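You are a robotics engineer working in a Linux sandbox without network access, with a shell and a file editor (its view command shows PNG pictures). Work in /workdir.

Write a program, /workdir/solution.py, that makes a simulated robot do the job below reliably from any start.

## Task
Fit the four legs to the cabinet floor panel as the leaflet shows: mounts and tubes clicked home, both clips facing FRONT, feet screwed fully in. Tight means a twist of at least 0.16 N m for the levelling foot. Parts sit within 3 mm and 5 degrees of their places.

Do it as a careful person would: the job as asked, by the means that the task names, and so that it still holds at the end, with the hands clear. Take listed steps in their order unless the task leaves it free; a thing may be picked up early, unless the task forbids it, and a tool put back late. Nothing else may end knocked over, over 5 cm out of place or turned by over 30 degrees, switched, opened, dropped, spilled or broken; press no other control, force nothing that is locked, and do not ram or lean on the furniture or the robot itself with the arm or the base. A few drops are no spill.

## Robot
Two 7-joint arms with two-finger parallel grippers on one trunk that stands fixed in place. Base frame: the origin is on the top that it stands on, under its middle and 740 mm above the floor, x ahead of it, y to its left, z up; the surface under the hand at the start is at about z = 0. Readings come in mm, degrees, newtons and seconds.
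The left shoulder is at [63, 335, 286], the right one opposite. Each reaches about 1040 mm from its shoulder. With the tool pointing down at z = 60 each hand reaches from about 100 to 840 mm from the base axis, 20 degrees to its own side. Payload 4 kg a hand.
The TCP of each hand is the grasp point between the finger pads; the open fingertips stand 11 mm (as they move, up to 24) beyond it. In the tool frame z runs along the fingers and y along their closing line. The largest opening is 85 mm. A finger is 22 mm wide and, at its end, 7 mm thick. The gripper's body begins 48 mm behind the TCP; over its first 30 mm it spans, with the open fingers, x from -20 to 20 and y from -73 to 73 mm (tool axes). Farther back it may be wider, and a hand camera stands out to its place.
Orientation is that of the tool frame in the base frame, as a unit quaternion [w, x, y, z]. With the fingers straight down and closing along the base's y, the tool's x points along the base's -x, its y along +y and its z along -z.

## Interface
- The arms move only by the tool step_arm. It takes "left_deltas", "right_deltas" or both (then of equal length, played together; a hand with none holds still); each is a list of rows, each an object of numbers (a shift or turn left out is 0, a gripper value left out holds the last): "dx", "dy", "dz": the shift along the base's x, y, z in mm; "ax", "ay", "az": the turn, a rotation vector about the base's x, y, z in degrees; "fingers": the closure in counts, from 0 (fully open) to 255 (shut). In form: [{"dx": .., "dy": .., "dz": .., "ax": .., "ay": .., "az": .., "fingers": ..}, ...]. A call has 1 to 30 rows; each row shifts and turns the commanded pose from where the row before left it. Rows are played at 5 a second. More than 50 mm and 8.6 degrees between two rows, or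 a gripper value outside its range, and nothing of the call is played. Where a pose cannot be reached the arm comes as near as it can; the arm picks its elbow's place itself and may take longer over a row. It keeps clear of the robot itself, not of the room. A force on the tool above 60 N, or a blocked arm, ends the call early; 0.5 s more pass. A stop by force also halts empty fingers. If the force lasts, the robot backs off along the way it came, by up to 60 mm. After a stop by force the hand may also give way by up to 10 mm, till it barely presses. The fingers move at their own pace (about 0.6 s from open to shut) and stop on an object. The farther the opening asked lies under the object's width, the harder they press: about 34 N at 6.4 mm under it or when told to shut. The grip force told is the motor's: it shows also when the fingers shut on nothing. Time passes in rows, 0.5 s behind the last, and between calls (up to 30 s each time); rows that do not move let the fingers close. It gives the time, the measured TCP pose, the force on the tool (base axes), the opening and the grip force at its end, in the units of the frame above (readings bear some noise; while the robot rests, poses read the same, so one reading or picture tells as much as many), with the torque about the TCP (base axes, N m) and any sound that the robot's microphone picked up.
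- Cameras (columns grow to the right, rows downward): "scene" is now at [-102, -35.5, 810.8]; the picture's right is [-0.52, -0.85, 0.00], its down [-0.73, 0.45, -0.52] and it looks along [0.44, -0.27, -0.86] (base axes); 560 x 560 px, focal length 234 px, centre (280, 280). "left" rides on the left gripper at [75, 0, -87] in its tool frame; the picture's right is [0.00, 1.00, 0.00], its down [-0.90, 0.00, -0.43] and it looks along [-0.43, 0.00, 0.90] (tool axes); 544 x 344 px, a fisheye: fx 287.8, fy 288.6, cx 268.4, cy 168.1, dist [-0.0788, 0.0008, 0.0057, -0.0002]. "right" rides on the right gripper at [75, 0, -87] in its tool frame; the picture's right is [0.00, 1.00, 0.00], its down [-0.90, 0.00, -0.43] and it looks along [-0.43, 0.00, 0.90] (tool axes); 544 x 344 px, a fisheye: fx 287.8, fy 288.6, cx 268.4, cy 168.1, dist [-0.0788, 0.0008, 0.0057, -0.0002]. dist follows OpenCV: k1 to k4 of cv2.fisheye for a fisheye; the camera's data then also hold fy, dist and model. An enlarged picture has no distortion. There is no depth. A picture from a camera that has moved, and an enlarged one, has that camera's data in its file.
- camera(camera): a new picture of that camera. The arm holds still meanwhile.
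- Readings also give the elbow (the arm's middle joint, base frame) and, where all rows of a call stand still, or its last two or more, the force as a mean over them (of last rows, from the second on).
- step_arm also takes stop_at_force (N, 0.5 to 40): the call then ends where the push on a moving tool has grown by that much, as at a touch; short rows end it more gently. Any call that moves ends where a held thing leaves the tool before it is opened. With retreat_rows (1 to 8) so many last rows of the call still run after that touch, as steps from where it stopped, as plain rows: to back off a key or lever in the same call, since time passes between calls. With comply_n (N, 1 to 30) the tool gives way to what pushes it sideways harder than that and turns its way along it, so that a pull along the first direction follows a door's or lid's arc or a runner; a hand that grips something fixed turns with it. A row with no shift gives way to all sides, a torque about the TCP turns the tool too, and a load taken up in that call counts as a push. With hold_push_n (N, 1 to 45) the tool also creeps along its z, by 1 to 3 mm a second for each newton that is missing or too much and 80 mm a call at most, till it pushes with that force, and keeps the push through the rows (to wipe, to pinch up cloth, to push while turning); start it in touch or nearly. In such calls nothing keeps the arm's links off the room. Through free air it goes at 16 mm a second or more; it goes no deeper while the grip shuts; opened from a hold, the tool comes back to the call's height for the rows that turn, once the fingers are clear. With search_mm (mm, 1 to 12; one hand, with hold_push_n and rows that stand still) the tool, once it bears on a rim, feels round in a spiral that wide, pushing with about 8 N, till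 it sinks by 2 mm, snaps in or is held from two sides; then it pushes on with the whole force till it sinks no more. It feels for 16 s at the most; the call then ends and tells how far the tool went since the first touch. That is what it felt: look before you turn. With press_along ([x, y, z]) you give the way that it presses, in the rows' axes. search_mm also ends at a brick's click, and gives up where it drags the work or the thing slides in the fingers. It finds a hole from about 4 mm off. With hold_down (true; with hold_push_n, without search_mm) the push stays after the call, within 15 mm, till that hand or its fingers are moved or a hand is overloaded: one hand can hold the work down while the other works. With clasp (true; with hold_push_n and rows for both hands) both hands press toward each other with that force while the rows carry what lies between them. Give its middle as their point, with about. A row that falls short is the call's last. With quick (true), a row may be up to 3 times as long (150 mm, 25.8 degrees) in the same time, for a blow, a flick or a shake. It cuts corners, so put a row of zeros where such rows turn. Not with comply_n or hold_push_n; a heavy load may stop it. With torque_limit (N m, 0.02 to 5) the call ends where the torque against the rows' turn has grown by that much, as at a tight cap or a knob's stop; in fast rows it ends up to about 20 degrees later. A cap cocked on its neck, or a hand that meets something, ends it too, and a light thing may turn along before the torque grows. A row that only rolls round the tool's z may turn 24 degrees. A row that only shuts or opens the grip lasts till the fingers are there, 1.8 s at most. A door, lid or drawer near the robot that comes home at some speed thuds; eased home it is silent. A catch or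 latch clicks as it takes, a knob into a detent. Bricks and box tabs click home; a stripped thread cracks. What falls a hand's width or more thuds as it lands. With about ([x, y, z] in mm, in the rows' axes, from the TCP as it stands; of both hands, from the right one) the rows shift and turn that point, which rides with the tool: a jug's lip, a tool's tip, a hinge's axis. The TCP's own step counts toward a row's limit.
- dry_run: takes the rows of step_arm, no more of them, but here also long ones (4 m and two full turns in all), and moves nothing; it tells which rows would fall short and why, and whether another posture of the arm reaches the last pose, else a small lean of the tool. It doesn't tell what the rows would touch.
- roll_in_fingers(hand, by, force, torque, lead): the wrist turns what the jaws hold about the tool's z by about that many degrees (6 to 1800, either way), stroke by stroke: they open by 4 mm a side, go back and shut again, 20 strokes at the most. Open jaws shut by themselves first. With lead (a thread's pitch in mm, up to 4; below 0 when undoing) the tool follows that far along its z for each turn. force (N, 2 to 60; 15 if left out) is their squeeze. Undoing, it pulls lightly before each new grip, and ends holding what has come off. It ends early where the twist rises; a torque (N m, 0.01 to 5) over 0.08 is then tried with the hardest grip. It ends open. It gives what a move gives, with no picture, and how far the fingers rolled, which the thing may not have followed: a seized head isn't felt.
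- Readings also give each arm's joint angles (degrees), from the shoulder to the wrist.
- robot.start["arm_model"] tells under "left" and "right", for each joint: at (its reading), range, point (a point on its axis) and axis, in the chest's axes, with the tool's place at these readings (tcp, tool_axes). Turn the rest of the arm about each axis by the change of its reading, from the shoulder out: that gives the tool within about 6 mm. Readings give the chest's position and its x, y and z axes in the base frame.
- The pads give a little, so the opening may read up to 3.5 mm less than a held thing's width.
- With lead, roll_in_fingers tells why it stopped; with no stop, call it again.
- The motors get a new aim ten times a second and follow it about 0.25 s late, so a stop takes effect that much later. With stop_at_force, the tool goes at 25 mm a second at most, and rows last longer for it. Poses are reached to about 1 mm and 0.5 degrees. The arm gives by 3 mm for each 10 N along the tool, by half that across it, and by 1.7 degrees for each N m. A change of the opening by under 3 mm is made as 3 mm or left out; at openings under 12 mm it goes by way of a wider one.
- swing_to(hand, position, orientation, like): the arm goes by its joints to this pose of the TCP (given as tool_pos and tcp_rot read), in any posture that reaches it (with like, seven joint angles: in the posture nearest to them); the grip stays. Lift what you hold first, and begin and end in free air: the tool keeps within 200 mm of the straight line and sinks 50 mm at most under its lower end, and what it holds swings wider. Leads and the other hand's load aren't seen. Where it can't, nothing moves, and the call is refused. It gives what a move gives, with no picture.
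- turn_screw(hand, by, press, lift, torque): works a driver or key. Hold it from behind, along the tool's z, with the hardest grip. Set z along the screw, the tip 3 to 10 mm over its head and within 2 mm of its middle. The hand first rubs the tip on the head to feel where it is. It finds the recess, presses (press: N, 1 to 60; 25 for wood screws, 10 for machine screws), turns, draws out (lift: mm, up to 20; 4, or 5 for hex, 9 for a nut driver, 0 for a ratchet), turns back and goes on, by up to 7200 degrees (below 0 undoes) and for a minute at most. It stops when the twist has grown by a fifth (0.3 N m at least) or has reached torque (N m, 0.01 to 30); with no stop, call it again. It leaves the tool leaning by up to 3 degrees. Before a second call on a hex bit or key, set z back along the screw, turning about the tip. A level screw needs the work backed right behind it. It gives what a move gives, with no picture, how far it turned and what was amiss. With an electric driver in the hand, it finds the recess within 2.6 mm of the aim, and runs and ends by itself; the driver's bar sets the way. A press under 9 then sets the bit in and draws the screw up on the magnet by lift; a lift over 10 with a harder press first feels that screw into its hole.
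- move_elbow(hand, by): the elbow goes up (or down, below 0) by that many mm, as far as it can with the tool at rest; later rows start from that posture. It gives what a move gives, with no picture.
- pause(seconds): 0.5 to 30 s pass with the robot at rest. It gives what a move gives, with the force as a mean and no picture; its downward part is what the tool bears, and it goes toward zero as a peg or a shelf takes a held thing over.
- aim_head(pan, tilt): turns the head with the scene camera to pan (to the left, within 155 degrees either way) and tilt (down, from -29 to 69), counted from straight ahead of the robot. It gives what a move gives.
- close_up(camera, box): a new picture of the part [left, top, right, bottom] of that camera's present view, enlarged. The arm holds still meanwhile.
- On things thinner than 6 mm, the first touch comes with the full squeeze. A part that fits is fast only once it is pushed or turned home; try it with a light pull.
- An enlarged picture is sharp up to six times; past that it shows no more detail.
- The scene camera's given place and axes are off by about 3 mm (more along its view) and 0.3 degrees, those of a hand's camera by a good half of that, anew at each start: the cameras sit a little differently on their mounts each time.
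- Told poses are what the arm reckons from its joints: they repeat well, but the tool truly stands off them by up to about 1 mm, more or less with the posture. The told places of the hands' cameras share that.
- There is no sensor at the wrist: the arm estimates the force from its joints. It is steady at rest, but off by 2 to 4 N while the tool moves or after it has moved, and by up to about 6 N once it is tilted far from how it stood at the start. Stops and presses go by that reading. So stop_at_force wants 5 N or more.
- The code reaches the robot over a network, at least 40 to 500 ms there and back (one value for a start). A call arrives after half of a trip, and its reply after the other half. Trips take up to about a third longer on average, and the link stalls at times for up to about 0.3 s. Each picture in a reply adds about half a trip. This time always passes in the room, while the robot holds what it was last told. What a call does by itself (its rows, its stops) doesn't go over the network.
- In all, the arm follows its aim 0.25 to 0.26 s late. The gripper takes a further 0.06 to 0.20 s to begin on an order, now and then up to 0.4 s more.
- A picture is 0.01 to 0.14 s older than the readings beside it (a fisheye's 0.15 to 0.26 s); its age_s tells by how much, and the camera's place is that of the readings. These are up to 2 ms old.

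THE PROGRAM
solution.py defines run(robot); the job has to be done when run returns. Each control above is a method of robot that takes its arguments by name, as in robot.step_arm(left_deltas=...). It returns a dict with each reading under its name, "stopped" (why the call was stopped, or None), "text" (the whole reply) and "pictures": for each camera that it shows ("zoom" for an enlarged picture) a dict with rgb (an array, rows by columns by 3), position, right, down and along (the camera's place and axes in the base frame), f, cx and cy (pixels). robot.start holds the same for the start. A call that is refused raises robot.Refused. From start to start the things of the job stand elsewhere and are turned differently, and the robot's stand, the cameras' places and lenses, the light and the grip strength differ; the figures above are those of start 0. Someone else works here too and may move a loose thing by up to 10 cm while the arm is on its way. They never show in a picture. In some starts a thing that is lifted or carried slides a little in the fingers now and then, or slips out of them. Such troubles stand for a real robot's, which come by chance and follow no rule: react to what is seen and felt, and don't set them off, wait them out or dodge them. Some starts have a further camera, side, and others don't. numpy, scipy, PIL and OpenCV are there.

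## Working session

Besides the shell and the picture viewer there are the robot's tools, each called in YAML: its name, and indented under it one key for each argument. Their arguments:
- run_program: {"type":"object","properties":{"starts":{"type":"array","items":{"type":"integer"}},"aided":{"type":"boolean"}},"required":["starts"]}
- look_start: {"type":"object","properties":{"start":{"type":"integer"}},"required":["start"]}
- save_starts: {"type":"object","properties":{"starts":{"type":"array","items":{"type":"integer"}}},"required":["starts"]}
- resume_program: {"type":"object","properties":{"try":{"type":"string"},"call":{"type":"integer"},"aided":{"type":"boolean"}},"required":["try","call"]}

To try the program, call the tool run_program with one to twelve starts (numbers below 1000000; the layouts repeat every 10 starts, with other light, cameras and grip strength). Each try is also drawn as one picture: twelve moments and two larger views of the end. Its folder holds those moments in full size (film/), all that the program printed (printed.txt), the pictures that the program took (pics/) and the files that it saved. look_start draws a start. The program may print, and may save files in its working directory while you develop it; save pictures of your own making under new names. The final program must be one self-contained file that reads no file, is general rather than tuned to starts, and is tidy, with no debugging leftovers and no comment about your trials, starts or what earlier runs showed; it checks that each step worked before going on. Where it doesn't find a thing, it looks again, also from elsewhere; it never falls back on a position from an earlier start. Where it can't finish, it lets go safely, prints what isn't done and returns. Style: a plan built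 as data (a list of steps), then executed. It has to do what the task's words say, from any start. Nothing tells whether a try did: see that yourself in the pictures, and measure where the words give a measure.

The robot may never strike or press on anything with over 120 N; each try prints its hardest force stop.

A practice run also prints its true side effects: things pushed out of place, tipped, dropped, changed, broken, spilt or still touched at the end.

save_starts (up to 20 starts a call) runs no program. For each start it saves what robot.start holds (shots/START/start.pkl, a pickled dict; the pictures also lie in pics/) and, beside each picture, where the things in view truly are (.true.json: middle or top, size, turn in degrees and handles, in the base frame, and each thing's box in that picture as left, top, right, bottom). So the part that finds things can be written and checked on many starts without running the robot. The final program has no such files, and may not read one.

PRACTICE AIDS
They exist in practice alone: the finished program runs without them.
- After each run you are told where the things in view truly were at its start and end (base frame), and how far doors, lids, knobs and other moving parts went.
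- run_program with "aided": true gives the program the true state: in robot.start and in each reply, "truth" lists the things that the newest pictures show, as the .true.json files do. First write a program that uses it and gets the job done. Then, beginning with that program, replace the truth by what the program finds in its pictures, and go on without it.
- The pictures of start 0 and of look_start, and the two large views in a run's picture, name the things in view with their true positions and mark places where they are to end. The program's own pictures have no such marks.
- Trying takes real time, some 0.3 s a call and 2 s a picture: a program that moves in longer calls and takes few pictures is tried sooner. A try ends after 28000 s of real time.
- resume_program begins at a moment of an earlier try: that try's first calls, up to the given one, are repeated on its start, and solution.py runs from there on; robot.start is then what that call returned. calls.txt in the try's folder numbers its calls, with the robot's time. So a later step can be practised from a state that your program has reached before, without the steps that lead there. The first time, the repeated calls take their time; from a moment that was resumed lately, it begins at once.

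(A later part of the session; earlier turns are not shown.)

```bash
cd /workdir/dev; cat src/d_arm.py src/e_world.py
```

```text
# ---------------------------------------------------------------- moving

class Trouble(Exception):
    """A step did not work out; it may be tried anew."""


def block(pose, half_x, half_y, top, rounding=0.0):
    """An obstacle that stands on the table: a box, or with rounding alone a cylinder."""
    return [pose[0, 3], pose[1, 3], np.radians(yaw_of(pose)), half_x, half_y, rounding, top]


def hand_balls(width):
    """Balls (x, y, z, radius) in the tool's frame that fill the hand."""
    balls = [(75, 0, -94, 23), (0, 0, -110, 42), (0, 0, -155, 44), (0, 0, -205, 48), (0, 0, -255, 48),
             (0, 0, -305, 50)]
    for side in (-1, 1):
        y = width / 2
        balls += [(x, side * (y + 3.5), tip_reach(width) - 4, 4) for x in (-7, 7)]
        balls += [(0, side * (y + 6), -2, 10), (0, side * (y + 14), -24, 15), (0, side * (y / 2 + 34), -56, 18),
                  (0, side * 22, -72, 22), (52, side * 22, -172, 27)]
    return np.array(balls, float)


def clearance(poses, balls, obstacles):
    """Least gap between the balls and the obstacles or the table, for each tool pose."""
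    centres = apply(poses, balls[:, :3])[..., None, :]
    x, y, yaw, half_x, half_y, rounding, top = np.array(obstacles).T
    dx, dy = centres[..., 0] - x, centres[..., 1] - y
    along = np.maximum(abs(dx * np.cos(yaw) + dy * np.sin(yaw)) - half_x, 0)
    across = np.maximum(abs(dy * np.cos(yaw) - dx * np.sin(yaw)) - half_y, 0)
    gaps = np.hypot(np.maximum(np.hypot(along, across) - rounding, 0), np.maximum(centres[..., 2] - top, 0))
    return np.min(np.minimum(gaps.min(-1), centres[..., 0, 2]) - balls[:, 3], -1)


def straight(start, end, pieces=8):
    step = difference(start, end)
    poses = [nudge(np.r_[0, 0, 0, share * step[3:]]) @ start for share in np.linspace(0, 1, pieces + 1)]
    poses = np.array(poses)
    poses[:, :3, 3] = np.linspace(start[:3, 3], end[:3, 3], pieces + 1)
    return poses


class Link:
    """The robot, its newest readings and all that it has heard."""

    def __init__(self, robot):
        self.robot, self.readings, self.sounds = robot, dict(robot.start), []

    def call(self, control, **arguments):
        try:
            reply = getattr(self.robot, control)(**arguments)
        except self.robot.Refused as refusal:
            raise Trouble(f"{control} was refused: {refusal}")
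        self.readings.update(reply)
        self.sounds += [line for line in reply["text"].splitlines() if line.startswith("heard")]
        return reply

    def heard(self, word, since):
        return any(word in sound for sound in self.sounds[since:])

    def close_up(self, camera, lens, pose, points, least):
        """An enlarged picture that holds the points, as far as the camera sees them."""
        size = np.array(lens["rgb"].shape[1::-1])
        pixels = np.clip(project(lens, pose, points), 0, size)
        side = int(np.clip(np.ptp(pixels, axis=0).max() * 1.1, least, size.min()))
        left, top = np.clip((pixels.min(0) + pixels.max(0) - side) / 2, 0, size - side).astype(int).tolist()
        return self.call("close_up", camera=camera, box=[left, top, left + side, top + side])["pictures"]["zoom"]


class Arm:
    def __init__(self, link, name):
        self.link, self.name = link, name
        model = link.readings["arm_model"][name]
        joints = np.array(model["point"] + [model["tcp"]])
        self.shoulder = np.r_[joints[0, :2], joints[1, 2]] + link.readings["chest position"]
        self.upper, self.fore, self.hand = np.linalg.norm(np.diff(joints[1::2], axis=0), axis=1)
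        self.lens = link.readings["pictures"][name]
        self.mounting = inverse(self.pose) @ camera_pose(self.lens)
        self.calibrated, self.parked = False, False
        self.load = None  # shape and pose, in the tool's frame, of what the fingers hold

    def reading(self, what):
        return self.link.readings[f"{self.name}_{what}"]

    @property
    def pose(self):
        w, x, y, z = self.reading("tcp_rot")
        pose = frame(self.reading("tool_pos"))
        pose[:3, :3] = Rotation.from_quat([x, y, z, w]).as_matrix()
        return pose

    @property
    def width(self):
        return float(np.clip(self.reading("width"), 0, 85))

    def polar(self, poses):
        """The wrist's bearing and distance from the shoulder, the TCP's height and the hand's turns."""
        wrist = poses[..., :3, 3] - self.hand * poses[..., :3, 2] - self.shoulder
        bearing = np.degrees(np.arctan2(wrist[..., 1], wrist[..., 0]))
        yaw, tilt, roll = np.moveaxis(angles(poses @ FINGERS_DOWN), -1, 0)
        return np.stack([bearing, np.hypot(wrist[..., 0], wrist[..., 1]), poses[..., 2, 3],
                         wrap(yaw - bearing), tilt, roll], -1)

    def from_polar(self, values):
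        bearing, radius, height, twist, tilt, roll = np.moveaxis(np.asarray(values, float), -1, 0)
        poses = tool((0, 0, 0), bearing + twist, tilt, roll)
        out = np.stack([np.cos(np.radians(bearing)), np.sin(np.radians(bearing))], -1)
        poses[..., :2, 3] = self.shoulder[:2] + radius[..., None] * out + self.hand * poses[..., :2, 2]
        poses[..., 2, 3] = height
        return poses

    def strain(self, poses):
        """How near the arm is to its limits at each pose: 0 at ease, 1 at the bound."""
        wrist = poses[..., :3, 3] - self.hand * poses[..., :3, 2] - self.shoulder
        span = np.linalg.norm(wrist, axis=-1)
        bend = np.degrees(np.arccos(np.clip((span ** 2 - self.upper ** 2 - self.fore ** 2)
                                            / (2 * self.upper * self.fore), -1, 1)))
        forearm = unit(wrist - self.elbow(wrist))
        flex = np.degrees(np.arccos(np.clip(np.sum(forearm * poses[..., :3, 2], -1), -1, 1)))
        bearing, radius, _, twist, _, _ = np.moveaxis(self.polar(poses), -1, 0)
        return np.max([0 * span, (bend - 125) / 17, (50 - bend) / 30, (flex - 90) / 20, (abs(twist) - 90) / 55,
                       (abs(bearing) - 120) / 35, (220 - radius) / 60], 0)

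    def elbow(self, wrist):
        """The elbow's highest place, from the shoulder, for a wrist given from the shoulder."""
        span, way = np.linalg.norm(wrist, axis=-1, keepdims=True), unit(wrist)
        along = (span ** 2 + self.upper ** 2 - self.fore ** 2) / (2 * span)
        return along * way + np.sqrt(np.maximum(self.upper ** 2 - along ** 2, 0)) * unit(UP - way * way[..., 2:])

    def balls(self, width=None):
        balls = hand_balls(self.width if width is None else width)
        if self.load:
            corners = apply(self.load[1], self.load[0].corners[::3])
            balls = np.vstack([balls, np.c_[corners, np.zeros(len(corners))]])
        return balls

    def play(self, steps, fingers=None, **options):
        """Plays rows of shifts and turns; returns why they were stopped, if they were."""
        rows = [dict(zip(("dx", "dy", "dz", "ax", "ay", "az"), map(float, step))) for step in steps]
        if fingers is not None:
            rows[0]["fingers"] = int(np.clip((85 - fingers) * 2.97, 0, 255)) if fingers else 255
        self.parked = False
        for first in range(0, len(rows), 30):
            reply = self.link.call("step_arm", **{f"{self.name}_deltas": rows[first:first + 30]}, **options)
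            if reply["stopped"]:
                return reply["stopped"]
        return None

    def follow(self, path, mm=40.0, degrees=8.0, rest=1, **options):
        """Runs along a path of poses with an easy start and end."""
        steps = difference(path[:-1], path[1:])
        times = np.maximum(np.linalg.norm(steps[:, :3], axis=1) / mm, np.linalg.norm(steps[:, 3:], axis=1) / degrees)
        times = np.r_[0, np.cumsum(times + 1e-9)]
        pace = np.ones(int(np.ceil(times[-1] + (mm > 10))))
        pace[[0, -1]] = 0.5 if mm > 10 else 1.0
        marks = np.cumsum(pace) / pace.sum() * times[-1]
        poses = [path[0]]
        for mark in np.interp(marks, times, np.arange(len(path))):
            index = min(int(mark), len(steps) - 1)
            pose = nudge(np.r_[0, 0, 0, (mark - index) * steps[index, 3:]]) @ path[index]
            pose[:3, 3] = path[index, :3, 3] + (mark - index) * steps[index, :3]
            poses.append(pose)
        poses = np.array(poses)
        return self.play(np.vstack([difference(poses[:-1], poses[1:]), np.zeros((rest, 6))]), **options)

    def move(self, goal, **options):
        return self.follow(straight(self.pose, goal, 1), **options)

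    def off(self, goal):
        """How far the tool is from a pose, in mm or degrees; its height counts half."""
        step = difference(self.pose, goal)
        return max(np.linalg.norm(step[:3] * [1, 1, 0.5]), np.linalg.norm(step[3:]))

    def settle(self, goal, within=0.6):
        """Corrects the pose by a part of what is missing, as the joints stick and then jump."""
        for _ in range(3):
            if self.off(goal) > within:
                self.play([0.7 * difference(self.pose, goal)])

    def grip(self, opening):
        """Opens the fingers to a width, or shuts them (0)."""
        self.play([np.zeros(6)], fingers=opening)

    def press(self, force):
        """Pushes down, harder and harder, till something clicks; tells whether it did."""
        since = len(self.link.sounds)
        for share in (0.4, 0.7, 0.85, 1.0):
            self.play(np.zeros((5, 6)), hold_push_n=share * force, press_along=[0, 0, -1])
            if self.link.heard("snap", since):
                break
        self.play(np.zeros((3, 6)), hold_push_n=2, press_along=[0, 0, -1])
        return self.link.heard("snap", since)

    def route(self, goal, obstacles, width=None):
        """A path that rises as far as needed, swings about the shoulder and sinks to the goal."""
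        start, balls = self.pose, self.balls(width)
        ends = self.polar(np.array([start, goal]))
        share = np.linspace(0, 1, 25)
        allowed = max(1.05, self.strain(np.array([start, goal])).max() + 0.05)
        floors = np.arange(ends[:, 2].min(), 420, 15)
        for floor, bulge in sorted(((f, b) for f in floors for b in (0, 50, -70, -140, -210)),
                                   key=lambda way: way[0] + abs(way[1]) / 2):
            values = ends[0] + np.outer(share, ends[1] - ends[0])
            values[:, 1] += bulge * np.sin(np.pi * share)
            values[:, 2] = np.maximum(values[:, 2], floor)
            swing = self.from_polar(values)
            if self.strain(swing).max() <= allowed and clearance(swing, balls, obstacles).min() >= 12:
                return np.concatenate([[start], swing, [goal]])
        raise Trouble(f"no free way for the {self.name} hand")

    def lift_elbow(self):
        wrist = self.pose[:3, 3] - self.hand * self.pose[:3, 2] - self.shoulder
        sag = self.shoulder[2] + self.elbow(wrist)[2] - self.reading("elbow")[2]
        if sag > 45:
            self.link.call("move_elbow", hand=self.name, by=float(sag))

    def blockers(self, pose, load=True):
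        found = [(finger_shape(self.width), pose)]
        return found + ([(self.load[0], pose @ self.load[1])] if self.load and load else [])

    def look(self, points=None, load=True):
        """A view from the hand's camera: the whole, or a close-up of the points."""
        if points is None:
            picture = self.link.call("camera", camera=self.name)["pictures"][self.name]
        else:
            picture = self.link.close_up(self.name, self.lens, self.pose @ self.mounting, points, 90)
        return View(picture, self.pose @ self.mounting, self.blockers(self.pose, load))


# ---------------------------------------------------------------- what is where

LEVEL = [3, 3, 0.01, 0.01, 0.01, 8]  # spread of a fit that may only shift and turn on the table
CELLS = np.array([(x, y, 0) for x in np.arange(-130, 800, CELL) for y in np.arange(-1000, 1000, CELL)], float)


class Part:
    def __init__(self, kind, pose):
        self.kind, self.pose, self.tries = kind, pose, 0

    def obstacle(self, margin=0.0):
        half_x, half_y, rounding = self.kind.footprint
        return block(self.pose, half_x, half_y, self.pose[2, 3] + self.kind.top, rounding + margin)


class Site:
    """The place of one leg, and the parts that sit there."""

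    def __init__(self, pose, front):
        self.pose, self.kinds = pose, []
        self.needs = (MOUNT, TUBE, CLIP, FOOT) if front else (MOUNT, TUBE, FOOT)

    def home(self, kind):
        return self.pose @ frame(kind.seat * UP, kind.yaw)

    def parts(self):
        return [Part(kind, self.home(kind)) for kind in self.kinds]

    def target(self):
        """The shape that the next part goes into or over, its pose and the height of its mouth."""
        for kind in (TUBE, MOUNT):
            if kind in self.kinds:
                return kind.standing, self.home(kind), kind.seat + kind.top
        return HOLE_PAIR, self.pose, 0.0


class World:
    """The panel, the leaflet and the parts, as far as they have been seen."""

    def __init__(self, shoulders):
        self.panel, self.leaflet, self.sites, self.loose = None, None, {}, []
        self.robot = [block(frame(shoulder), 0, 0, 340, 50) for shoulder in shoulders]
        self.robot += [block(frame(), 0, 0, 900, 40), block(frame(), 80, 50, 45)]

    def set_panel(self, pose):
        self.panel = pose
        self.sites = {name: Site(pose @ frame((x, y, 0)), x < 0) for name, (x, y) in SITES.items()}

    def parts(self, but=None):
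        """All known parts but one loose part or those of one site."""
        seated = [part for site in self.sites.values() if site is not but for part in site.parts()]
        return seated + [part for part in self.loose if part is not but]

    def missing(self, kind):
        return kind.count - sum(part.kind is kind for part in self.parts())

    def obstacles(self, but=None):
        found = self.robot + [part.obstacle() for part in self.parts(but)]
        middle = self.panel @ frame((-5, 0, 0))
        found += [block(middle, 135, 150, PANEL_TOP), block(middle, 154, 118, 12), block(middle, 98, 168, 12)]
        if self.leaflet is None:
            return found + [block(self.panel @ frame((285, 0, 0)), 105, 260, 270)]
        return found + [block(self.leaflet @ frame((96 + k * 14, 0, 0)), 100 - k * 14, 214, 53 * (k + 1) + 3)
                        for k in range(5)]

    def hazards(self):
        """What a travelling hand passes over: obstacles, parts that may have been moved, and clutter."""
        if self.panel is None:
            return self.robot + [block(frame(), 2000, 2000, 270)]
        unseen = 105 if self.missing(TUBE) > 0 else 45
        return self.obstacles() + [part.obstacle(100) for part in self.loose] + [block(frame(), 2000, 2000, unseen)]

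    def take_in(self, view, kinds, cells=CELLS):
        """Adds the parts of these kinds that a view shows and that aren't known yet."""
        if self.leaflet is not None:
            view.blockers.append((LEAFLET, self.leaflet))
        for kind in kinds:
            for score, pose in scan(view, kind.far_shape, kind.rests, cells, kind.floors[0]):
                if not self.explained(view, kind, pose):
                    pose, score, _ = fit(view, kind.far_shape, pose, LEVEL)
                    if score > kind.floors[1]:
                        self.loose.append(Part(kind, pose))
        if TUBE in kinds:
            self.line_up_tubes()

    def line_up_tubes(self):
        """Tubes that stand in a row have their spigots square to it."""
        tubes = [part for part in self.loose if part.kind is TUBE]
        gaps = np.array([(a.pose[:2, 3] - b.pose[:2, 3]) @ [1, 1j] for a in tubes for b in tubes if a is not b])
        gaps = gaps[abs(wrap(abs(gaps), 80)) < 8]
        for part in tubes if len(gaps) else ():
            part.pose = frame(part.pose[:3, 3], np.angle(np.sum(gaps ** 4), deg=True) / 4)

    def explained(self, view, kind, pose):
        """Whether a find stands where a known part does, or is only a known part's picture."""
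        crown = apply(pose, [0.9 * kind.top * UP])
        for part in self.parts():
            back = inverse(part.pose)
            if apart(pose, part.pose) < 32 or (kind is not CLIP and part.kind.shape.hides(
                    apply(back, view.eye), apply(back, crown), True)[0]):
                return True
        return False
```

```bash
cd /workdir/dev; cat src/f_job.py
```

```text
# ---------------------------------------------------------------- the job

TILTS = np.array([0, 7, -7, 14, -14, 22, -22, 30, -30, 40, -40])
ABOVE = 60.0  # the hand looks at a part from this far over its grasp


class Job:
    def __init__(self, robot):
        self.link = Link(robot)
        self.arms = [Arm(self.link, name) for name in ("right", "left")]
        self.world = World([arm.shoulder for arm in self.arms])
        self.arm, self.held = self.arms[0], None

    # ------------------------------------------------------------ travelling

    def travel(self, goal, opening=None):
        """Takes the working hand over everything to a pose."""
        arm = self.arm
        if opening is not None and abs(arm.width - opening) > 3:
            arm.grip(opening)
        stop = arm.follow(arm.route(goal, self.world.hazards()))
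        self.check_hold()
        if stop:
            raise Trouble(f"the {arm.name} arm was stopped on its way: {stop}")
        arm.lift_elbow()
        arm.settle(goal, 1.5)
        if arm.off(goal) > 4:
            raise Trouble(f"the {arm.name} hand fell short of its goal")

    def park(self):
        arm = self.arm
        if not arm.parked:
            self.travel(arm.from_polar([45 if arm.name == "left" else -90, 300, 330, 0, 0, 0]))
            arm.parked = True

    def use(self, arm):
        if arm is not self.arm:
            self.park()
            self.arm = arm

    def clear_away(self):
        for arm in self.arms[::-1] if self.arm is self.arms[1] else self.arms:
            self.use(arm)
        self.park()

    # ------------------------------------------------------------ finding

    def views(self):
        """Views of the whole bench, one after the other: from the head, then from each hand."""
        self.clear_away()
        lens = self.link.call("camera", camera="scene")["pictures"]["scene"]
        self.overview = View(lens)
        gaze = self.overview.eye - self.overview.pose[:3, 2] * self.overview.eye[2] / self.overview.pose[2, 2]
        for across in (0, 380, -380):
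            patch = gaze + [(x, y + across, 20) for x in (-300, 300) for y in (-220, 220)]
            yield View(self.link.close_up("scene", lens, self.overview.pose, patch, 90))
        for arm, bearings in zip(self.arms, ((-105, -55, 0, 55), (0, -55))):
            self.use(arm)
            for bearing in bearings:
                for tilt in (0, -25):
                    self.travel(arm.from_polar([bearing, 330, 310, 0, tilt, 0]), 85)
                    yield arm.look()

    def survey(self):
        """Finds the panel, the leaflet and the loose parts."""
        world, waiting = self.world, []
        for view in self.views():
            waiting.append(view)
            if world.panel is None:
                panel = find_panel(view)
                if panel is None:
                    continue
                world.set_panel(panel)
                leaflet, score = find_leaflet(self.overview, panel)
                world.leaflet = leaflet if score > 0.4 else None
            while waiting:
                world.take_in(waiting.pop(), [kind for kind in KINDS if world.missing(kind) > 0])
            if all(world.missing(kind) <= 0 for kind in KINDS):
                return
        if world.panel is None:
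            raise Trouble("the panel was not found")

    def look_round(self, kind, near=None):
        """Looks for a part anew: round a place first, then all over the bench."""
        world, known = self.world, len(self.world.loose)
        if near is not None:
            cells = CELLS[np.linalg.norm(CELLS[:, :2] - near[:2, 3], axis=1) < 200]
            for pose in self.lookouts(near):
                self.travel(pose, 85)
                world.take_in(self.arm.look(), [kind], cells)
                if len(world.loose) > known:
                    return
        for view in self.views():
            world.take_in(view, [kind])
            if len(world.loose) > known:
                return

    def lookouts(self, place):
        """Two poses from which the working hand's camera sees the bench round a place."""
        arm = self.arm
        poses = tool((0, 0, 0), *np.meshgrid(np.arange(0, 360, 15), (-15, 0, 15, 30))).reshape(-1, 4, 4)
        camera = poses @ arm.mounting
        eye = camera[:, :3, 3] + camera[:, :3, 2] * (330 / -camera[:, 2, 2:3])
        poses[:, :3, 3] = place[:3, 3] * [1, 1, 0] - eye
        costs = self.cost(arm, poses, 85, self.world.hazards(), 15) + lean_of(camera @ FINGERS_DOWN) / 15
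        first = np.argmin(costs)
        second = np.argmin(costs + 20 * (abs(wrap(yaw_of(poses) - yaw_of(poses[first]))) < 60))
        return [poses[k] for k in (first, second) if costs[k] < 100]

    def sight(self, shape, guess, spread, slack, least, pivot=0.0):
        """The pose of a thing that stands within `slack` of a guess, from a close-up; else None."""
        points = apply(guess, shape.table[::4, :3])
        view = self.arm.look(np.vstack([points + (x, y, 0) for x in (-slack, slack) for y in (-slack, slack)]))
        turns = (0, -8, 8, -16, 16) if spread[5] > 5 else (0,)
        starts = search(view, shape, [guess @ frame(yaw=turn) for turn in turns], grid(slack, 2.0), 2)
        pose, score, count = refit(view, shape, starts + [guess], spread, frame(apply(starts[0], pivot * UP)))
        return pose if score > least and count > shape.least / 2 else None

    def calibrate(self):
        """Finds how the working hand's camera sits, by looking at one site from several sides."""
        arm, world = self.arm, self.world
        options = []
        for site in world.sites.values():
            shape, pose, mouth = site.target()
            bearing = arm.polar(tool(site.pose[:3, 3], 0))[0]
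            poses = np.array([tool(apply(site.pose, (mouth + height) * UP), bearing + twist)
                              for twist, height in ((115, 120), (40, 70), (-40, 120), (-115, 70))])
            options.append((self.cost(arm, poses, 85, world.obstacles(), 10).sum(), poses, shape, pose))
        _, poses, shape, pose = min(options, key=lambda option: option[0])
        views, points = [], apply(pose, shape.table[::4, :3])
        for goal in poses:
            self.travel(goal, 85)
            views.append(arm.look(np.vstack([points + (x, y, 0) for x in (-10, 10) for y in (-10, 10)])))
        guess = search(views[0], shape, [pose], grid(12, 2.0))[0]
        correction = calibrate(views, shape, guess)
        if correction is None:
            raise Trouble(f"the {arm.name} camera could not be calibrated")
        arm.mounting, arm.calibrated = arm.mounting @ correction, True

    # ------------------------------------------------------------ choosing grasps

    @staticmethod
    def cost(arm, poses, opening, obstacles, least=0.0):
        """How awkward each tool pose is; 100 and more: not to be used."""
        lifted = poses.copy()
        lifted[..., 2, 3] = np.maximum(poses[..., 2, 3], 205)
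        strain = np.maximum(arm.strain(poses), 0.9 * arm.strain(lifted))
        gap = clearance(poses, hand_balls(opening), obstacles) - least
        return 6 * strain ** 2 + 100 * (strain > 1) + 4 * np.exp(-np.maximum(gap, -5) / 6) + 100 * (gap < 0)

    def place_costs(self, arm, kind, site, grasps):
        """For each of the part's like turns and each grasp: the tool's last pose and its cost."""
        poses = (site.home(kind) @ frame(yaw=np.array(kind.turns)))[:, None] @ grasps
        return poses, self.cost(arm, poses, kind.opening, self.world.obstacles(site))

    def best_grasp(self, part, site):
        """The cost, the arm and the grasp (in the part's frame) that bring a part to a site best."""
        kind, options = part.kind, []
        jaws, tilts = (values.ravel() for values in np.meshgrid(kind.jaws, TILTS))
        grasps = kind.grasp(jaws, tilts)
        for arm in self.arms:
            costs = self.place_costs(arm, kind, site, grasps)[1].min(0) + abs(tilts) / 8 + kind.blindness(jaws, tilts)
            costs += self.cost(arm, part.pose @ grasps, kind.opening, self.world.obstacles(part))
            options.append((costs.min() + 0.5 * (arm is not self.arm) + 1.5 * (not arm.calibrated),
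                            arm, grasps[costs.argmin()]))
        return min(options, key=lambda option: option[0])

    def choose(self, parts, site):
        """The part for a site, such that the other parts suit the other sites too; its arm and grasp."""
        kind = parts[0].kind
        sites = [site] + [other for other in self.world.sites.values()
                          if other is not site and kind in other.needs and kind not in other.kinds]
        options = [[self.best_grasp(part, place) for part in parts] for place in sites]
        costs = np.array([[option[0] for option in row] for row in options])
        costs[0] += [2 * part.tries - 1000 for part in parts]
        index = linear_sum_assignment(costs)[1][0]
        cost, arm, grasp = options[0][index]
        if cost >= 100:
            raise Trouble(f"no {kind.name} can be reached")
        return parts[index], arm, grasp

    # ------------------------------------------------------------ picking

    def pick(self, kind, site):
        world = self.world
        if not any(part.kind is kind for part in world.loose):
            self.look_round(kind)
        parts = [part for part in world.loose if part.kind is kind]
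        if not parts:
            raise Trouble(f"no {kind.name} was found")
        part, arm, grasp = self.choose(parts, site)
        self.use(arm)
        if not arm.calibrated:
            self.calibrate()
        part.tries += 1
        self.travel(raised(part.pose @ grasp, ABOVE), kind.opening)
        spread = [2, 2, 5 if kind is FOOT else 1, 0.01, 0.01, 6 if kind in (MOUNT, CLIP) else 0.01]
        pose = self.sight(kind.standing, part.pose, spread, 14, 0.45)
        if pose is None:
            world.loose.remove(part)
            self.look_round(kind, part.pose)
            raise Trouble(f"the {kind.name} was not where it had been seen")
        part.pose = pose
        goal = pose @ grasp
        arm.move(raised(goal, ABOVE - 10), rest=0)
        stop = arm.move(goal, mm=5, stop_at_force=12)
        if not stop:
            arm.settle(goal, 0.8)
            arm.grip(0)
        if stop or abs(arm.width - kind.width + 0.7) > 3:
            self.let_go(kind, ABOVE)
            raise Trouble(f"the fingers missed the {kind.name}")
        world.loose.remove(part)
        self.held, arm.load = part, (kind.shape, inverse(arm.pose) @ pose)
        arm.move(raised(arm.pose, 40), mm=8)
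        self.check_hold()
        self.sight_load(first=True)

    def let_go(self, kind, height):
        """Opens the fingers and rises."""
        arm = self.arm
        self.held, arm.load = None, None
        arm.grip(kind.opening)
        arm.move(raised(arm.pose, height), mm=20)

    def check_hold(self):
        """Notices a part that has left the fingers, and looks for it."""
        if self.held and self.arm.width < self.held.kind.width - 8:
            kind, self.held, self.arm.load = self.held.kind, None, None
            self.look_round(kind, self.arm.pose)
            raise Trouble(f"the {kind.name} slipped out of the fingers")

    def sight_load(self, first=False):
        """Measures how the part sits in the fingers."""
        arm, kind = self.arm, self.held.kind
        guess = arm.pose @ arm.load[1]
        points = apply(guess, kind.shape.table[::4, :3])
        view = arm.look(np.vstack([points + 6 * UP, points - 12 * UP]), load=False)
        axes = arm.pose.copy()
        axes[:3, 3] = apply(guess, kind.contact * UP)
        turns = np.arange(-45, 45, 7.5) if first and kind is TUBE else (0,)
        spread = [2, 0.7, 2, 0.5, 3, 0.01 if kind is FOOT else 5]
        pose, score, _ = refit(view, kind.shape, [guess @ frame(yaw=turn) for turn in turns], spread, axes)
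        if score < 0.4:
            raise Trouble(f"the {kind.name} in the fingers could not be made out")
        arm.load = (kind.shape, inverse(arm.pose) @ pose)

    # ------------------------------------------------------------ fitting

    def placement(self, site):
        """The turn of the held part on its site that suits the arm best."""
        arm, kind = self.arm, self.held.kind
        poses, costs = self.place_costs(arm, kind, site, inverse(arm.load[1])[None])
        costs = costs[:, 0] + abs(arm.polar(poses[:, 0])[:, 3] - arm.polar(arm.pose)[3]) / 120
        return kind.turns[np.argmin(costs)]

    def goal(self, site, turn):
        return site.home(self.held.kind) @ frame(yaw=turn) @ inverse(self.arm.load[1])

    def viewpoint(self, site, goal):
        """A pose near the site from which the camera sees its mouth past the held part."""
        arm, kind = self.arm, self.held.kind
        shape, pose, _ = site.target()
        ahead = frame(yaw=yaw_of(goal @ FINGERS_DOWN))
        options = []
        for shift in [(x, y, z) for x in (0, -35, -55, -75, -95) for y in (0, -45, 45) for z in (25, 55)]:
            candidate = shifted(goal, apply(ahead, shift) + kind.entry * UP)
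            view = View(arm.lens, candidate @ arm.mounting, arm.blockers(candidate))
            rows = view.edges(shape, pose)[0]
            seen = rows[rows[:, 2] > shape.table[:, 2].max() - 1, 11].sum()
            hindrance = self.cost(arm, candidate, kind.width, self.world.obstacles(), 12)
            options.append((seen, hindrance + np.linalg.norm(shift) / 60, candidate))
        most = max(option[0] for option in options)
        return min(options, key=lambda option: option[1] - 15 * option[0] / most)[2]

    def sight_site(self, site):
        """Measures where the mouth of a site is."""
        shape, pose, mouth = site.target()
        spread = [2, 2, 0.7, 0.01, 0.01, 0.01 if TUBE in site.kinds else 2]
        found = self.sight(shape, pose, spread, 10, 0.4)
        if found is None:
            raise Trouble("the place for the part could not be made out")
        moved = found @ inverse(pose) @ site.pose
        site.pose = frame(np.r_[moved[:2, 3], PANEL_TOP], yaw_of(moved))

    def insert(self, site):
        """Brings the held part into its place and clicks it home."""
        arm, kind = self.arm, self.held.kind
        turn = self.placement(site)
        self.travel(self.viewpoint(site, self.goal(site, turn)))
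        self.sight_load()
        self.sight_site(site)
        goal = self.goal(site, turn)
        hover = raised(goal, kind.entry + 4)
        arm.follow(np.array([arm.pose, raised(hover, 14), hover]), mm=12)
        arm.settle(hover)
        self.probe()
        stop = arm.play([(0, 0, -1.2, 0, 0, 0)] * 10, stop_at_force=8)
        if not stop:
            pieces = int(np.ceil((kind.entry - 5) / 2.5))
            arm.play([(0, 0, (5 - kind.entry) / pieces, 0, 0, 0)] * pieces + [np.zeros(6)], stop_at_force=8)
        self.check_hold()
        short = arm.pose[2, 3] - goal[2, 3]
        if short > 4.5:
            arm.move(raised(arm.pose, kind.entry + 20 - short), mm=8)
            raise Trouble(f"the {kind.name} did not go in")
        since = len(self.link.sounds)
        if kind.push:
            arm.press(kind.push)
        self.let_go(kind, kind.entry + ABOVE - 10 if kind is CLIP else ABOVE)
        site.kinds.append(kind)
        if kind.push and not self.link.heard("snap", since):
            raise Trouble(f"the {kind.name} did not click")

    def probe(self):
        pass

    def fit_part(self, kind, name):
        site = self.world.sites[name]
        if kind not in site.kinds:
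            if self.held is None:
                self.pick(kind, site)
            self.insert(site)

    # ------------------------------------------------------------ screwing

    def strokes(self, site):
        """The arm, the tilt and the span of yaws that turn a site's foot best."""
        options = []
        for arm in self.arms:
            yaws = arm.polar(tool(site.pose[:3, 3], 0))[0] + np.arange(-125, 126, 5)
            for tilt in TILTS:
                poses = raised(site.home(FOOT), -THREAD_LENGTH) @ FOOT.grasp(yaws - yaw_of(site.pose), tilt)
                free = self.cost(arm, poses, FOOT.opening, self.world.obstacles(site), 10) < 100
                edges = np.flatnonzero(np.diff(np.r_[0, free, 0])).reshape(-1, 2)
                for first, end in edges:
                    low, high = yaws[[first, end - 1]] - yaw_of(site.pose)
                    worth = high - low - 6 * abs(tilt) - 60 * (arm is not self.arm) - 60 * (not arm.calibrated)
                    options.append((worth, arm, tilt, low, high))
        if not options:
            raise Trouble("the foot cannot be reached")
        return max(options, key=lambda option: option[0])[1:]

    def screw(self, name):
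        """Turns a foot in, stroke by stroke, till it is tight."""
        site = self.world.sites[name]
        arm, tilt, low, high = self.strokes(site)
        self.use(arm)
        if not arm.calibrated:
            self.calibrate()
        pace = 8.0 if tilt else 20.0

        def path(first, last, sunk, sinking):
            share = np.linspace(0, 1, 2 + int(abs(last - first) / 4))
            return (site.home(FOOT) @ frame(np.outer(sunk + share * sinking, -UP))
                    @ FOOT.grasp(first + share * (last - first), tilt))

        self.travel(raised(path(high, high, 0, 0)[0], 40), FOOT.opening)
        pose = self.sight(FOOT.shape, site.home(FOOT), [2, 2, 3, 1, 1, 0.01], 6, 0.45, FOOT.top)
        if pose is None:
            raise Trouble("the foot could not be made out")
        site.pose = shifted(site.pose, apply(pose, FOOT.top * UP) * [1, 1, 0] - site.pose[:3, 3] * [1, 1, 0])
        turned, full = 0.0, THREAD_LENGTH / THREAD_PITCH * 360
        arm.move(path(high, high, 0, 0)[0], mm=10)
        while turned < full + 400:
            sunk = min(turned / 360 * THREAD_PITCH, THREAD_LENGTH)
            quick = turned < full - 160
            span = min(high - low, full - 150 - turned) if quick else high - low
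            stroke = path(high, high - span, sunk, span / 360 * THREAD_PITCH)
            arm.settle(stroke[0])
            arm.grip(0)
            before = arm.pose
            if quick:
                stop = arm.follow(stroke, degrees=pace, torque_limit=0.35)
            else:
                stop = arm.follow(stroke, mm=10, degrees=2.5, torque_limit=0.2)
            done = float(-wrap(yaw_of(arm.pose) - yaw_of(before) + span / 2) + span / 2)
            turned += done
            if stop:
                break
            arm.grip(FOOT.opening)
            back = path(high - done, high, min(turned / 360 * THREAD_PITCH, THREAD_LENGTH), 0)
            arm.follow(back, degrees=pace)
        self.let_go(FOOT, 40)


PLAN = ([("find the panel and the parts", Job.survey, ())]
        + [(f"click the {name} {kind.name} home", Job.fit_part, (kind, name)) for kind in (MOUNT, TUBE) for name in SITES]
        + [(f"slide the {name} clip on", Job.fit_part, (CLIP, name)) for name in SITES if name.startswith("front")]
        + [step for name in SITES for step in ((f"set the {name} foot in", Job.fit_part, (FOOT, name)),
                                               (f"screw the {name} foot tight", Job.screw, (name,)))]
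        + [("take the hands away", Job.clear_away, ())])


def run(robot):
    job = Job(robot)
    for number, (title, action, arguments) in enumerate(PLAN):
        for _ in range(5):
            try:
                action(job, *arguments)
                break
            except Trouble as trouble:
                print(f"{title}: {trouble}")
        else:
            print("Not done: " + "; ".join(step[0] for step in PLAN[number:]))
            return
    print("All four legs are fitted.")
```

```bash
cd /workdir/dev; for f in x_log.py x_res.py x_model.py x_e1.py x_e2.py x_e3.py x_e4.py lib.py lg.sh sq.sh ov.sh t20.py; do echo "--- $f"; cat $f; done; ls /workdir /workdir/runs | head -120
```

```text
--- x_log.py


import time as _t, traceback as _tb, pickle as _pk
np.set_printoptions(suppress=True,precision=1,linewidth=220)
_F=open('log.txt','a'); _J=[None]
def _show(T): return np.r_[T[:3,3],angles(T)]
def _log(*a):
    _F.write('%6.1f '%_J[0].link.readings['clock']+' '.join(str(x) for x in a)+'\n'); _F.flush()
def _truth(p,r=70):
    return ' '.join('%s(%d,%d,%d)%d/%d'%(t['name'][-4:],*t['centre'],t['yaw'],t['tilt']) for t in _J[0].link.readings.get('truth',[]) if 'centre' in t and np.hypot(t['centre'][0]-p[0],t['centre'][1]-p[1])<r and t['name'][-4:] in('ount','tube','clip','foot'))
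_init=Job.__init__
def _i(self,robot): _init(self,robot); _J[0]=self; self.link.n=0
Job.__init__=_i
_call=Link.call
def _c(self,control,**kw):
    r=_call(self,control,**kw); self.n+=1
    a=_J[0].arm; o={k:v for k,v in kw.items() if not k.endswith('deltas')}
    heard=[l for l in r['text'].splitlines() if l.startswith('heard')]
    if control not in('close_up','camera'):
        rows=kw.get(a.name+'_deltas',[])
        _log('  #%d'%self.n,control[:4],a.name[0],len(rows),o or '',_show(a.pose@FINGERS_DOWN),'F',np.array(a.reading('ft_force')),'T',[round(x,2) for x in a.reading('torque')],'w',a.reading('width'),(r['stopped'] or '')[:110],*heard,_truth(a.pose[:3,3],45))
    return r
Link.call=_c
_LF=[]
_fit=refit
def refit(view,shape,*a,**k):
    r=_fit(view,shape,*a,**k); _LF.append((view,shape,r)); return r
def _keep(tag):
    if not _LF: return ''
    v,s,(p,sc,n)=max(_LF,key=lambda x:x[2][1]); k=_J[0].link.n
    im=(255*(v.picture['rgb']/255.)**0.7).astype(np.uint8)[:,:,::-1].copy()
    rows,px,_=v.edges(s,p)
    for r,q in zip(rows,px): cv2.circle(im,(int(q[0]*16),int(q[1]*16)),18,[(0,255,0),(0,0,255),(255,128,0)][int(r[9])],-1,cv2.LINE_AA,4)
    cv2.imwrite('o%03d_%s.jpg'%(k,tag),im)
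    _pk.dump(dict(pose=v.pose,picture={a:b for a,b in v.picture.items() if a!='rgb'},jpg=cv2.imencode('.png',v.picture['rgb'])[1],tool=_J[0].arm.pose,width=_J[0].arm.width,fit=p,truth=_J[0].link.readings.get('truth'),score=sc,kind=[k.name+w for k in KINDS for w,x in(('',k.shape),('_standing',k.standing)) if x is s][:1],load=_J[0].arm.load and _J[0].arm.load[1]),open('v%03d_%s.pkl'%(k,tag),'wb'))
    return 'score %.2f n %d'%(sc,n)
def _wrap(cls,name,after=None,keep=False):
    f=getattr(cls,name)
    def g(self,*a,**k):
        _LF.clear(); job=_J[0]
        if not after: _log(name.upper(),*[getattr(x,'name',x if isinstance(x,str) else '') for x in a])
        try: r=f(self,*a,**k)
        except Trouble as e:
            _log(name,'TROUBLE',e,_keep(name) if keep else ''); raise
        if after: _log(name,after(job,r,*a),_keep(name) if keep else '')
        return r
    setattr(cls,name,g); return f,g
_wrap(Job,'sight',lambda j,r,s,g,*a:'None' if r is None else '%s d %s'%(_show(r),difference(g,r)),True)
_wrap(Job,'sight_load',lambda j,r,*a:'%s contact %s'%(j.held.kind.name,np.r_[apply(FINGERS_DOWN@j.arm.load[1],j.held.kind.contact*UP),angles(inverse(FINGERS_DOWN@j.arm.load[1]))]),True)
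_wrap(Job,'calibrate',lambda j,r:j.arm.mounting[:3,3])
_wrap(Job,'choose',lambda j,r,*a:'%s %s grasp %s'%(r[1].name,_show(r[0].pose),angles(r[2]@FINGERS_DOWN)))
_wrap(Job,'strokes',lambda j,r,*a:(r[0].name,)+tuple(np.round(r[1:]).tolist()))
_wrap(World,'take_in',lambda j,r,*a:' '.join('%s%d'%(k.name[0],k.count-j.world.missing(k)) for k in KINDS))
for _n in('pick','insert','look_round'): _wrap(Job,_n)
def _probe(self):
    keep=self.arm.load
    try: self.sight_load()
    except Trouble: pass
    self.arm.load=keep
Job.probe=_probe
def _step(title,f):
    def g(job,*a):
        _log('=====',title,'call',job.link.n); f(job,*a)
        if f is Job.survey: _log(' '.join('%s(%d,%d,%d)'%(p.kind.name[0],*p.pose[:3,3]) for p in job.world.loose))
    return g
PLAN=[(t,_step(t,f),a) for t,f,a in PLAN]
_run=run
_said=[]
_print=print
def print(*a):
    t=' '.join(map(str,a))
    if t.startswith('Not done'): t=t[:50]
    if t not in _said: _said.append(t); _print(t)
def run(robot):
    t0=_t.time()
    try: _run(robot)
    except Exception: print(_tb.format_exc()[-700:])
    j=_J[0]; print('sim %.0f real %.0f calls %d'%(j.link.readings['clock'],_t.time()-t0,j.link.n),''.join(s[7] for s in j.link.sounds))
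--- x_res.py
def _resume(robot):
    pics={}
    for n in ('right','left'): pics[n]=robot.camera(camera=n)['pictures'][n]
    robot.start['pictures']=pics
    if 'arm_model' not in robot.start: robot.start['arm_model']=MODEL
    return Job(robot)
--- x_model.py
MODEL={'left': {'at': [32.67, 44.07, -11.43, 45.16, 7.92, 91.31, 139.29], 'range': [[-175.0, 175.0], [-126.0, 126.0], [-175.0, 175.0], [2.0, 145.0], [-175.0, 175.0], [-117.0, 117.0], [-175.0, 175.0]], 'point': [[60.0, 330.0, -128.3], [62.9, 334.5, 0.0], [189.5, 260.9, 151.2], [308.5, 177.1, 303.2], [462.3, 36.3, 308.9], [542.4, -32.9, 311.4], [542.3, -33.1, 143.9]], 'axis': [[0.0, 0.0, -1.0], [0.5398, 0.8418, 0.0], [0.5855, -0.3755, 0.7185], [0.649, 0.7482, -0.1379], [0.7573, -0.6527, 0.0232], [0.6528, 0.7575, -0.0002], [0.0001, -0.0003, -1.0]], 'slides': [False, False, False, False, False, False, False], 'tcp': [542.3, -33.2, 1.9], 'tool_axes': [[-1.0, 0.0007, -0.0001], [0.0007, 1.0, -0.0003], [0.0001, -0.0003, -1.0]]}, 'right': {'at': [-22.7, 22.23, 24.29, 75.66, -9.03, 84.0, -133.7], 'range': [[-175.0, 175.0], [-126.0, 126.0], [-175.0, 175.0], [2.0, 145.0], [-175.0, 175.0], [-117.0, 117.0], [-175.0, 175.0]], 'point': [[60.0, -330.0, -128.3], [57.9, -335.0, 0.0], [128.9, -371.5, 194.8], [206.8, -397.8, 388.5], [354.4, -543.3, 365.7], [427.3, -619.4, 354.6], [427.4, -619.2, 187.1]], 'axis': [[0.0, 0.0, 1.0], [0.3859, 0.9226, 0.0], [-0.349, 0.146, -0.9257], [0.703, 0.6939, -0.1556], [-0.6868, 0.7193, 0.1048], [0.7233, 0.6906, 0.0005], [-0.0001, -0.0006, 1.0]], 'slides': [False, False, False, False, False, False, False], 'tcp': [427.4, -619.1, 45.1], 'tool_axes': [[-1.0, 0.0005, -0.0001], [0.0005, 1.0, 0.0006], [0.0001, 0.0006, -1.0]]}}
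--- x_e1.py
def run(robot):
    job=_resume(robot); a=job.arm
    c=np.array([405.4,-234.6,0])
    def at(z,yaw=20,dx=0,dy=0): return tool(c+[dx,dy,z],yaw)
    def snd():
        s=''.join(s[7] for s in job.link.sounds); job.link.sounds.clear(); return s
    def tr(w='ount'): return [int(t['centre'][2]) for t in job.link.readings['truth'] if t['name'].endswith(w) and abs(t['centre'][1]+235)<9 and t['centre'][0]>350][0]
    def stroke(y0,y1,z0,pre,pace,**k):
        a.settle(at(z0,y0)); a.grip(0)
        if pre: a.play([(0,0,-pre,0,0,0)])
        z=a.pose[2,3] if pre else z0
        st=a.follow(np.array([at(z+(y-y0)/90,y) for y in np.linspace(y0,y1,40)]),degrees=pace,**k)
        f=a.reading('ft_force')[2]
        if pre: a.play([(0,0,pre,0,0,0)])
        a.grip(68); return '%d%s%s(%.0f)'%(tr(),snd(),'!' if st else '',f)
    a.move(at(200,140)); a.move(at(159.5,140),mm=10)
    _print(stroke(140,-110,159.5,0,8)); a.follow(np.array([at(156.7,y) for y in np.linspace(-110,140,40)]),degrees=20)
    def relatch():
        a.move(at(200,140)); a.grip(0); a.move(at(178,140),mm=10); r=a.press(42); _print(' relatch',snd(),tr(),tr('foot')); a.move(at(200,140)); a.grip(68); a.move(at(156.7,140),mm=10)
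    def relatch(z,y):
        a.settle(at(z,y)); a.grip(0); p=a.pose; o=''
        for f in (12,20,26,31,36,42):
            a.play(np.zeros((4,6)),hold_push_n=f,press_along=[0,0,-1]); o=snd()
            if 's' in o: break
        r='[%s %dN slid %.0f m%d]'%(o,f,p[2,3]-a.pose[2,3],tr())
        a.play(np.zeros((3,6)),hold_push_n=2,press_along=[0,0,-1]); a.grip(68); a.move(p,mm=10); return r
    def roll(by,z):
        a.settle(at(z,20)); r=job.link.call('roll_in_fingers',hand='right',by=by,force=8,lead=4*np.sign(by)); a.grip(68); return '%d%s(%d)'%(tr(),snd(),tr('foot'))
    for pre,pace,k,n in ((-1.5,20,{},4),(0,20,dict(hold_push_n=12),6),(0,8,{},4),(0,8,dict(hold_push_n=6),4),(0,8,dict(comply_n=1.5),4)):
        out=[]
        for _ in range(n):
            for y0,y1,z0,z1 in ((140,-110,156.7,153.9),(-110,140,153.9,156.7)):
                out.append(stroke(y0,y1,z0,pre,pace,**k))
                if out[-1].count('p')>out[-1].count('s'): out.append(relatch(z1,y1))
        _print(pre,pace,k,*out)
--- x_e2.py
def run(robot):
    job=_resume(robot); a=job.arm
    def snd():
        s=''.join(s[7] for s in job.link.sounds); job.link.sounds.clear(); return s
    def full():
        t=[t for t in job.link.readings['truth'] if t['name'].endswith('ount') and abs(t['centre'][1]+235)<9 and t['centre'][0]>350][0]
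        u=[t for t in job.link.readings['truth'] if t['name'].endswith('tube') and abs(t['centre'][1]+235)<9 and t['centre'][0]>350][0]
        return '%.1f/%.1f t%d m%d,%d F%.0f T%.2f%s'%(a.pose[2,3],yaw_of(a.pose@FINGERS_DOWN),u['centre'][2],t['centre'][2],t['yaw'],a.reading('ft_force')[2],a.reading('torque')[2],snd().upper())
    def until(step,n,letter,**k):
        o=[]
        for _ in range(n):
            a.play([step]+[np.zeros(6)]*(2 if k else 0),**k); o.append(full())
            if letter in o[-1][-2:]: break
        _print(step,k.get('hold_push_n',''),len(o),o[0],'...',*o[-2:],sep=' | '); return letter in o[-1][-2:]
    Z=(0,0,0,0,0,0); H=lambda f:dict(hold_push_n=f,press_along=[0,0,-1])
    _print(full())
    for step in ((0,0,0,0,0,-0.7),(1,0,0,0,0,0)):
        home=a.pose
        until(step,12,'P'); a.move(home); _print(full())
        until((0,0,1,0,0,0),3,'X')
        ok=until(Z,2,'S',**H(12)) or until(Z,2,'S',**H(24))
        if not ok:
            until(Z,1,'S',**H(2)); p=a.pose; a.grip(56); a.move(raised(p,60)); a.grip(0); a.move(tool(np.r_[p[:2,3]+[0,0],146],yaw_of(p@FINGERS_DOWN)),mm=10)
            until(Z,2,'S',**H(15)); until(Z,2,'S',**H(30)); until(Z,2,'S',**H(44)); until(Z,1,'S',**H(2)); a.move(raised(p,60)); a.grip(56); a.move(p,mm=10); a.grip(0)
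        else: until(Z,1,'S',**H(2))
        p=a.pose; until((0,0,1,0,0,0),2,'X'); a.move(p)
--- x_e3.py
def run(robot):
    job=_resume(robot); a=job.arm
    def snd():
        s=''.join(s[7] for s in job.link.sounds); job.link.sounds.clear(); return s
    job.world.set_panel(frame((374.3,-179,19))); job.world.hazards=lambda:[block(frame(),2000,2000,160)]
    for c,yaw in (((294.3,-84),50),((454.3,-274),70)):
        def tr(w='ount',k=None): return [int(t[k] if k else t['centre'][2]) for t in job.link.readings['truth'] if t['name'].endswith(w) and abs(t['centre'][1]-c[1])<9 and abs(t['centre'][0]-c[0])<9][0]
        g=tool(c+(95,),yaw,-60)@frame((0,0,-8)); back=g@frame((0,0,-60))
        _print(a.strain(g))
        job.travel(raised(back,90),56); a.move(back,mm=15); a.look(); a.move(g,mm=6,stop_at_force=8); a.settle(g); a.grip(0); p=a.pose; o=[a.width,snd(),tr()]
        for f in (12,20,26,31,36):
            a.play(np.zeros((4,6)),hold_push_n=f,press_along=[0,0,-1]); s=snd(); o.append('%d:%.1f/%s%s%s'%(f,p[2,3]-a.pose[2,3],tr(),np.round(a.reading('ft_force')),s))
            if 's' in s or p[2,3]-a.pose[2,3]>8: break
        a.play(np.zeros((3,6)),hold_push_n=2,press_along=[0,0,-1]); a.grip(56); a.move(a.pose@frame((0,0,-60)),mm=10); a.move(raised(a.pose,90))
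        _print(c,*o,snd(),tr())
--- x_e4.py
def run(robot):
    _print(robot.start['text'][:900])
    job=_resume(robot); a=job.arm
    r=job.link.call('step_arm',right_deltas=[dict(dx=8,dy=10),dict(dx=0)]); _print(r['text'][:700])
--- lib.py
import glob,sys,json,time,os
import numpy as np, cv2
np.set_printoptions(suppress=True,precision=2,linewidth=200)
for f in sorted(glob.glob('/workdir/dev/src/[a-y]_*.py')):
    exec(compile(open(f).read(),f,'exec'))
def load(path):
    path=path.replace('.png','').replace('.json','')
    p=json.load(open(path+'.json'))
    for k in ('position','right','down','along'): p[k]=np.array(p[k])
    p['rgb']=cv2.imread(path+'.png')[:,:,::-1].copy()
    return p
def overlay(view,items,size=540,crop=True,gamma=0.7,text=''):
    im=(255*(view.picture['rgb']/255.)**gamma).astype(np.uint8)
    E=[view.edges(s,p) for s,p in items]
    allp=np.vstack([e[1] for e in E]+[np.zeros((0,2))])
    if crop and len(allp)>3:
        c=(allp.max(0)+allp.min(0))/2; h=(allp.max(0)-allp.min(0)).max()*0.6
    else: c=view.size/2; h=view.size.max()/2
    k=size/(2*h); M=np.array([[k,0,size/2-k*c[0]],[0,k,size/2-k*c[1]]])
    out=cv2.warpAffine(im,M,(size,size),flags=cv2.INTER_CUBIC)
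    for (rows,px,n) in E:
        for r,p in zip(rows,px):
            q=M@np.r_[p,1]
            cv2.circle(out,(int(q[0]*16),int(q[1]*16)),18,[(0,255,0),(255,0,0),(0,128,255)][int(r[9])],-1,cv2.LINE_AA,4)
    cv2.putText(out,text,(3,14),0,0.45,(255,255,0),1,cv2.LINE_AA)
    return out
def sheet(name,ims,cols=4):
    h=max(i.shape[0] for i in ims); w=max(i.shape[1] for i in ims)
    W=np.zeros((h*((len(ims)+cols-1)//cols),w*cols,3),np.uint8)
    for k,i in enumerate(ims): W[h*(k//cols):h*(k//cols)+i.shape[0],w*(k%cols):w*(k%cols)+i.shape[1]]=i
    cv2.imwrite('/workdir/pics/'+name+'.png',W[:,:,::-1])
def show(T): return np.r_[T[:3,3],angles(T)]
import pickle
def loadv(f,load=False):
    d=pickle.load(open(f,'rb')); p=dict(d['picture']); p['rgb']=cv2.imdecode(d['jpg'],1)
    v=View(p,None,[(finger_shape(d['width']),d['tool'])]); v.pose=d['pose']; return v,d
--- lg.sh
#!/bin/bash
# lg.sh run from_regex nlines
grep -m1 -A$3 -- "$2" /workdir/runs/$1/log.txt | grep -v 'PICK\|INSERT' | sed "s/ \+/ /g; s/\[ /[/g; s/stopped in row \([0-9]*\)[^:]*: the force on the tool changed.*pose now l[a-z]*/STOP\1/; s/, 'press_along': \[0, 0, -1\]//; s/'//g; s/stop_at_force/saf/; s/sight_load/L/; s/ contact//; s/ step//; s/score/s/" | cut -c1-${4:-200}
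--- sq.sh
#!/bin/bash
sed "s/ \+/ /g; s/\[ /[/g; s/'//g; s/ step//; s/, press_along: \[0, 0, -1\]//; s/stopped in row \([0-9]*\)[^:]*: the force on the tool changed.*pose now l[a-z]*/STOP\1/; s/stopped in row \([0-9]*\)[^:]*: the torque grew[^(]*  */TSTOP\1 /; s/stop_at_force/saf/; s/sight_load/L/; s/ contact//; s/score/s/; s/^.*016_start//; s/log.txt.//" | cut -c1-${1:-170}
--- ov.sh
#!/bin/bash
# ov.sh cols size files...
python3 - "$@" <<'P'
import sys,cv2,numpy as np
cols,size=int(sys.argv[1]),int(sys.argv[2]); ims=[]
for f in sys.argv[3:]:
    i=cv2.imread(f); k=size/max(i.shape[:2]); i=cv2.resize(i,None,fx=k,fy=k,interpolation=cv2.INTER_AREA)
    cv2.putText(i,'/'.join(f.split('/')[-2:])[-34:],(3,13),0,0.42,(0,255,255),1,cv2.LINE_AA); ims.append(i)
h=max(i.shape[0] for i in ims)
W=np.zeros((h*((len(ims)+cols-1)//cols),size*cols,3),np.uint8)
for k,i in enumerate(ims): W[h*(k//cols):h*(k//cols)+i.shape[0],size*(k%cols):size*(k%cols)+i.shape[1]]=i
cv2.imwrite('/workdir/pics/m1.png',W)
P
--- t20.py
from lib import *
class R:
    class Refused(Exception): pass
    start=pickle.load(open('/workdir/shots/5/start.pkl','rb'))
j=Job(R); a=j.arms[1]
print(a.upper,a.fore,a.hand,a.shoulder,j.arms[0].shoulder)
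for z in (87,127,160,190,220,250):
    p=tool((212.9,-356,z),-45.8); print(z,a.strain(p),a.polar(p))
/workdir:
__pycache__
dev
pics
runs
shots
solution.py
start0

/workdir/runs:
002_start1
003_start2
004_start2
005_start2
006_start2
007_start2
008_start2
009_start2
010_start2
011_start2
012_start2
013_start0
013_start1
013_start2
013_start3
013_start4
013_start5
013_start6
013_start7
013_start8
013_start9
014_start0
014_start2
014_start9
015_start0
015_start1
015_start3
015_start4
015_start5
015_start8
016_start10
016_start11
016_start12
016_start13
016_start14
016_start15
016_start16
016_start17
016_start18
016_start19
017_start10
018_start10
019_start10
020_start10
021_start10
022_start10
023_start10
024_start10
025_start11
026_start16
027_start11
028_start11
029_start11
030_start15
```

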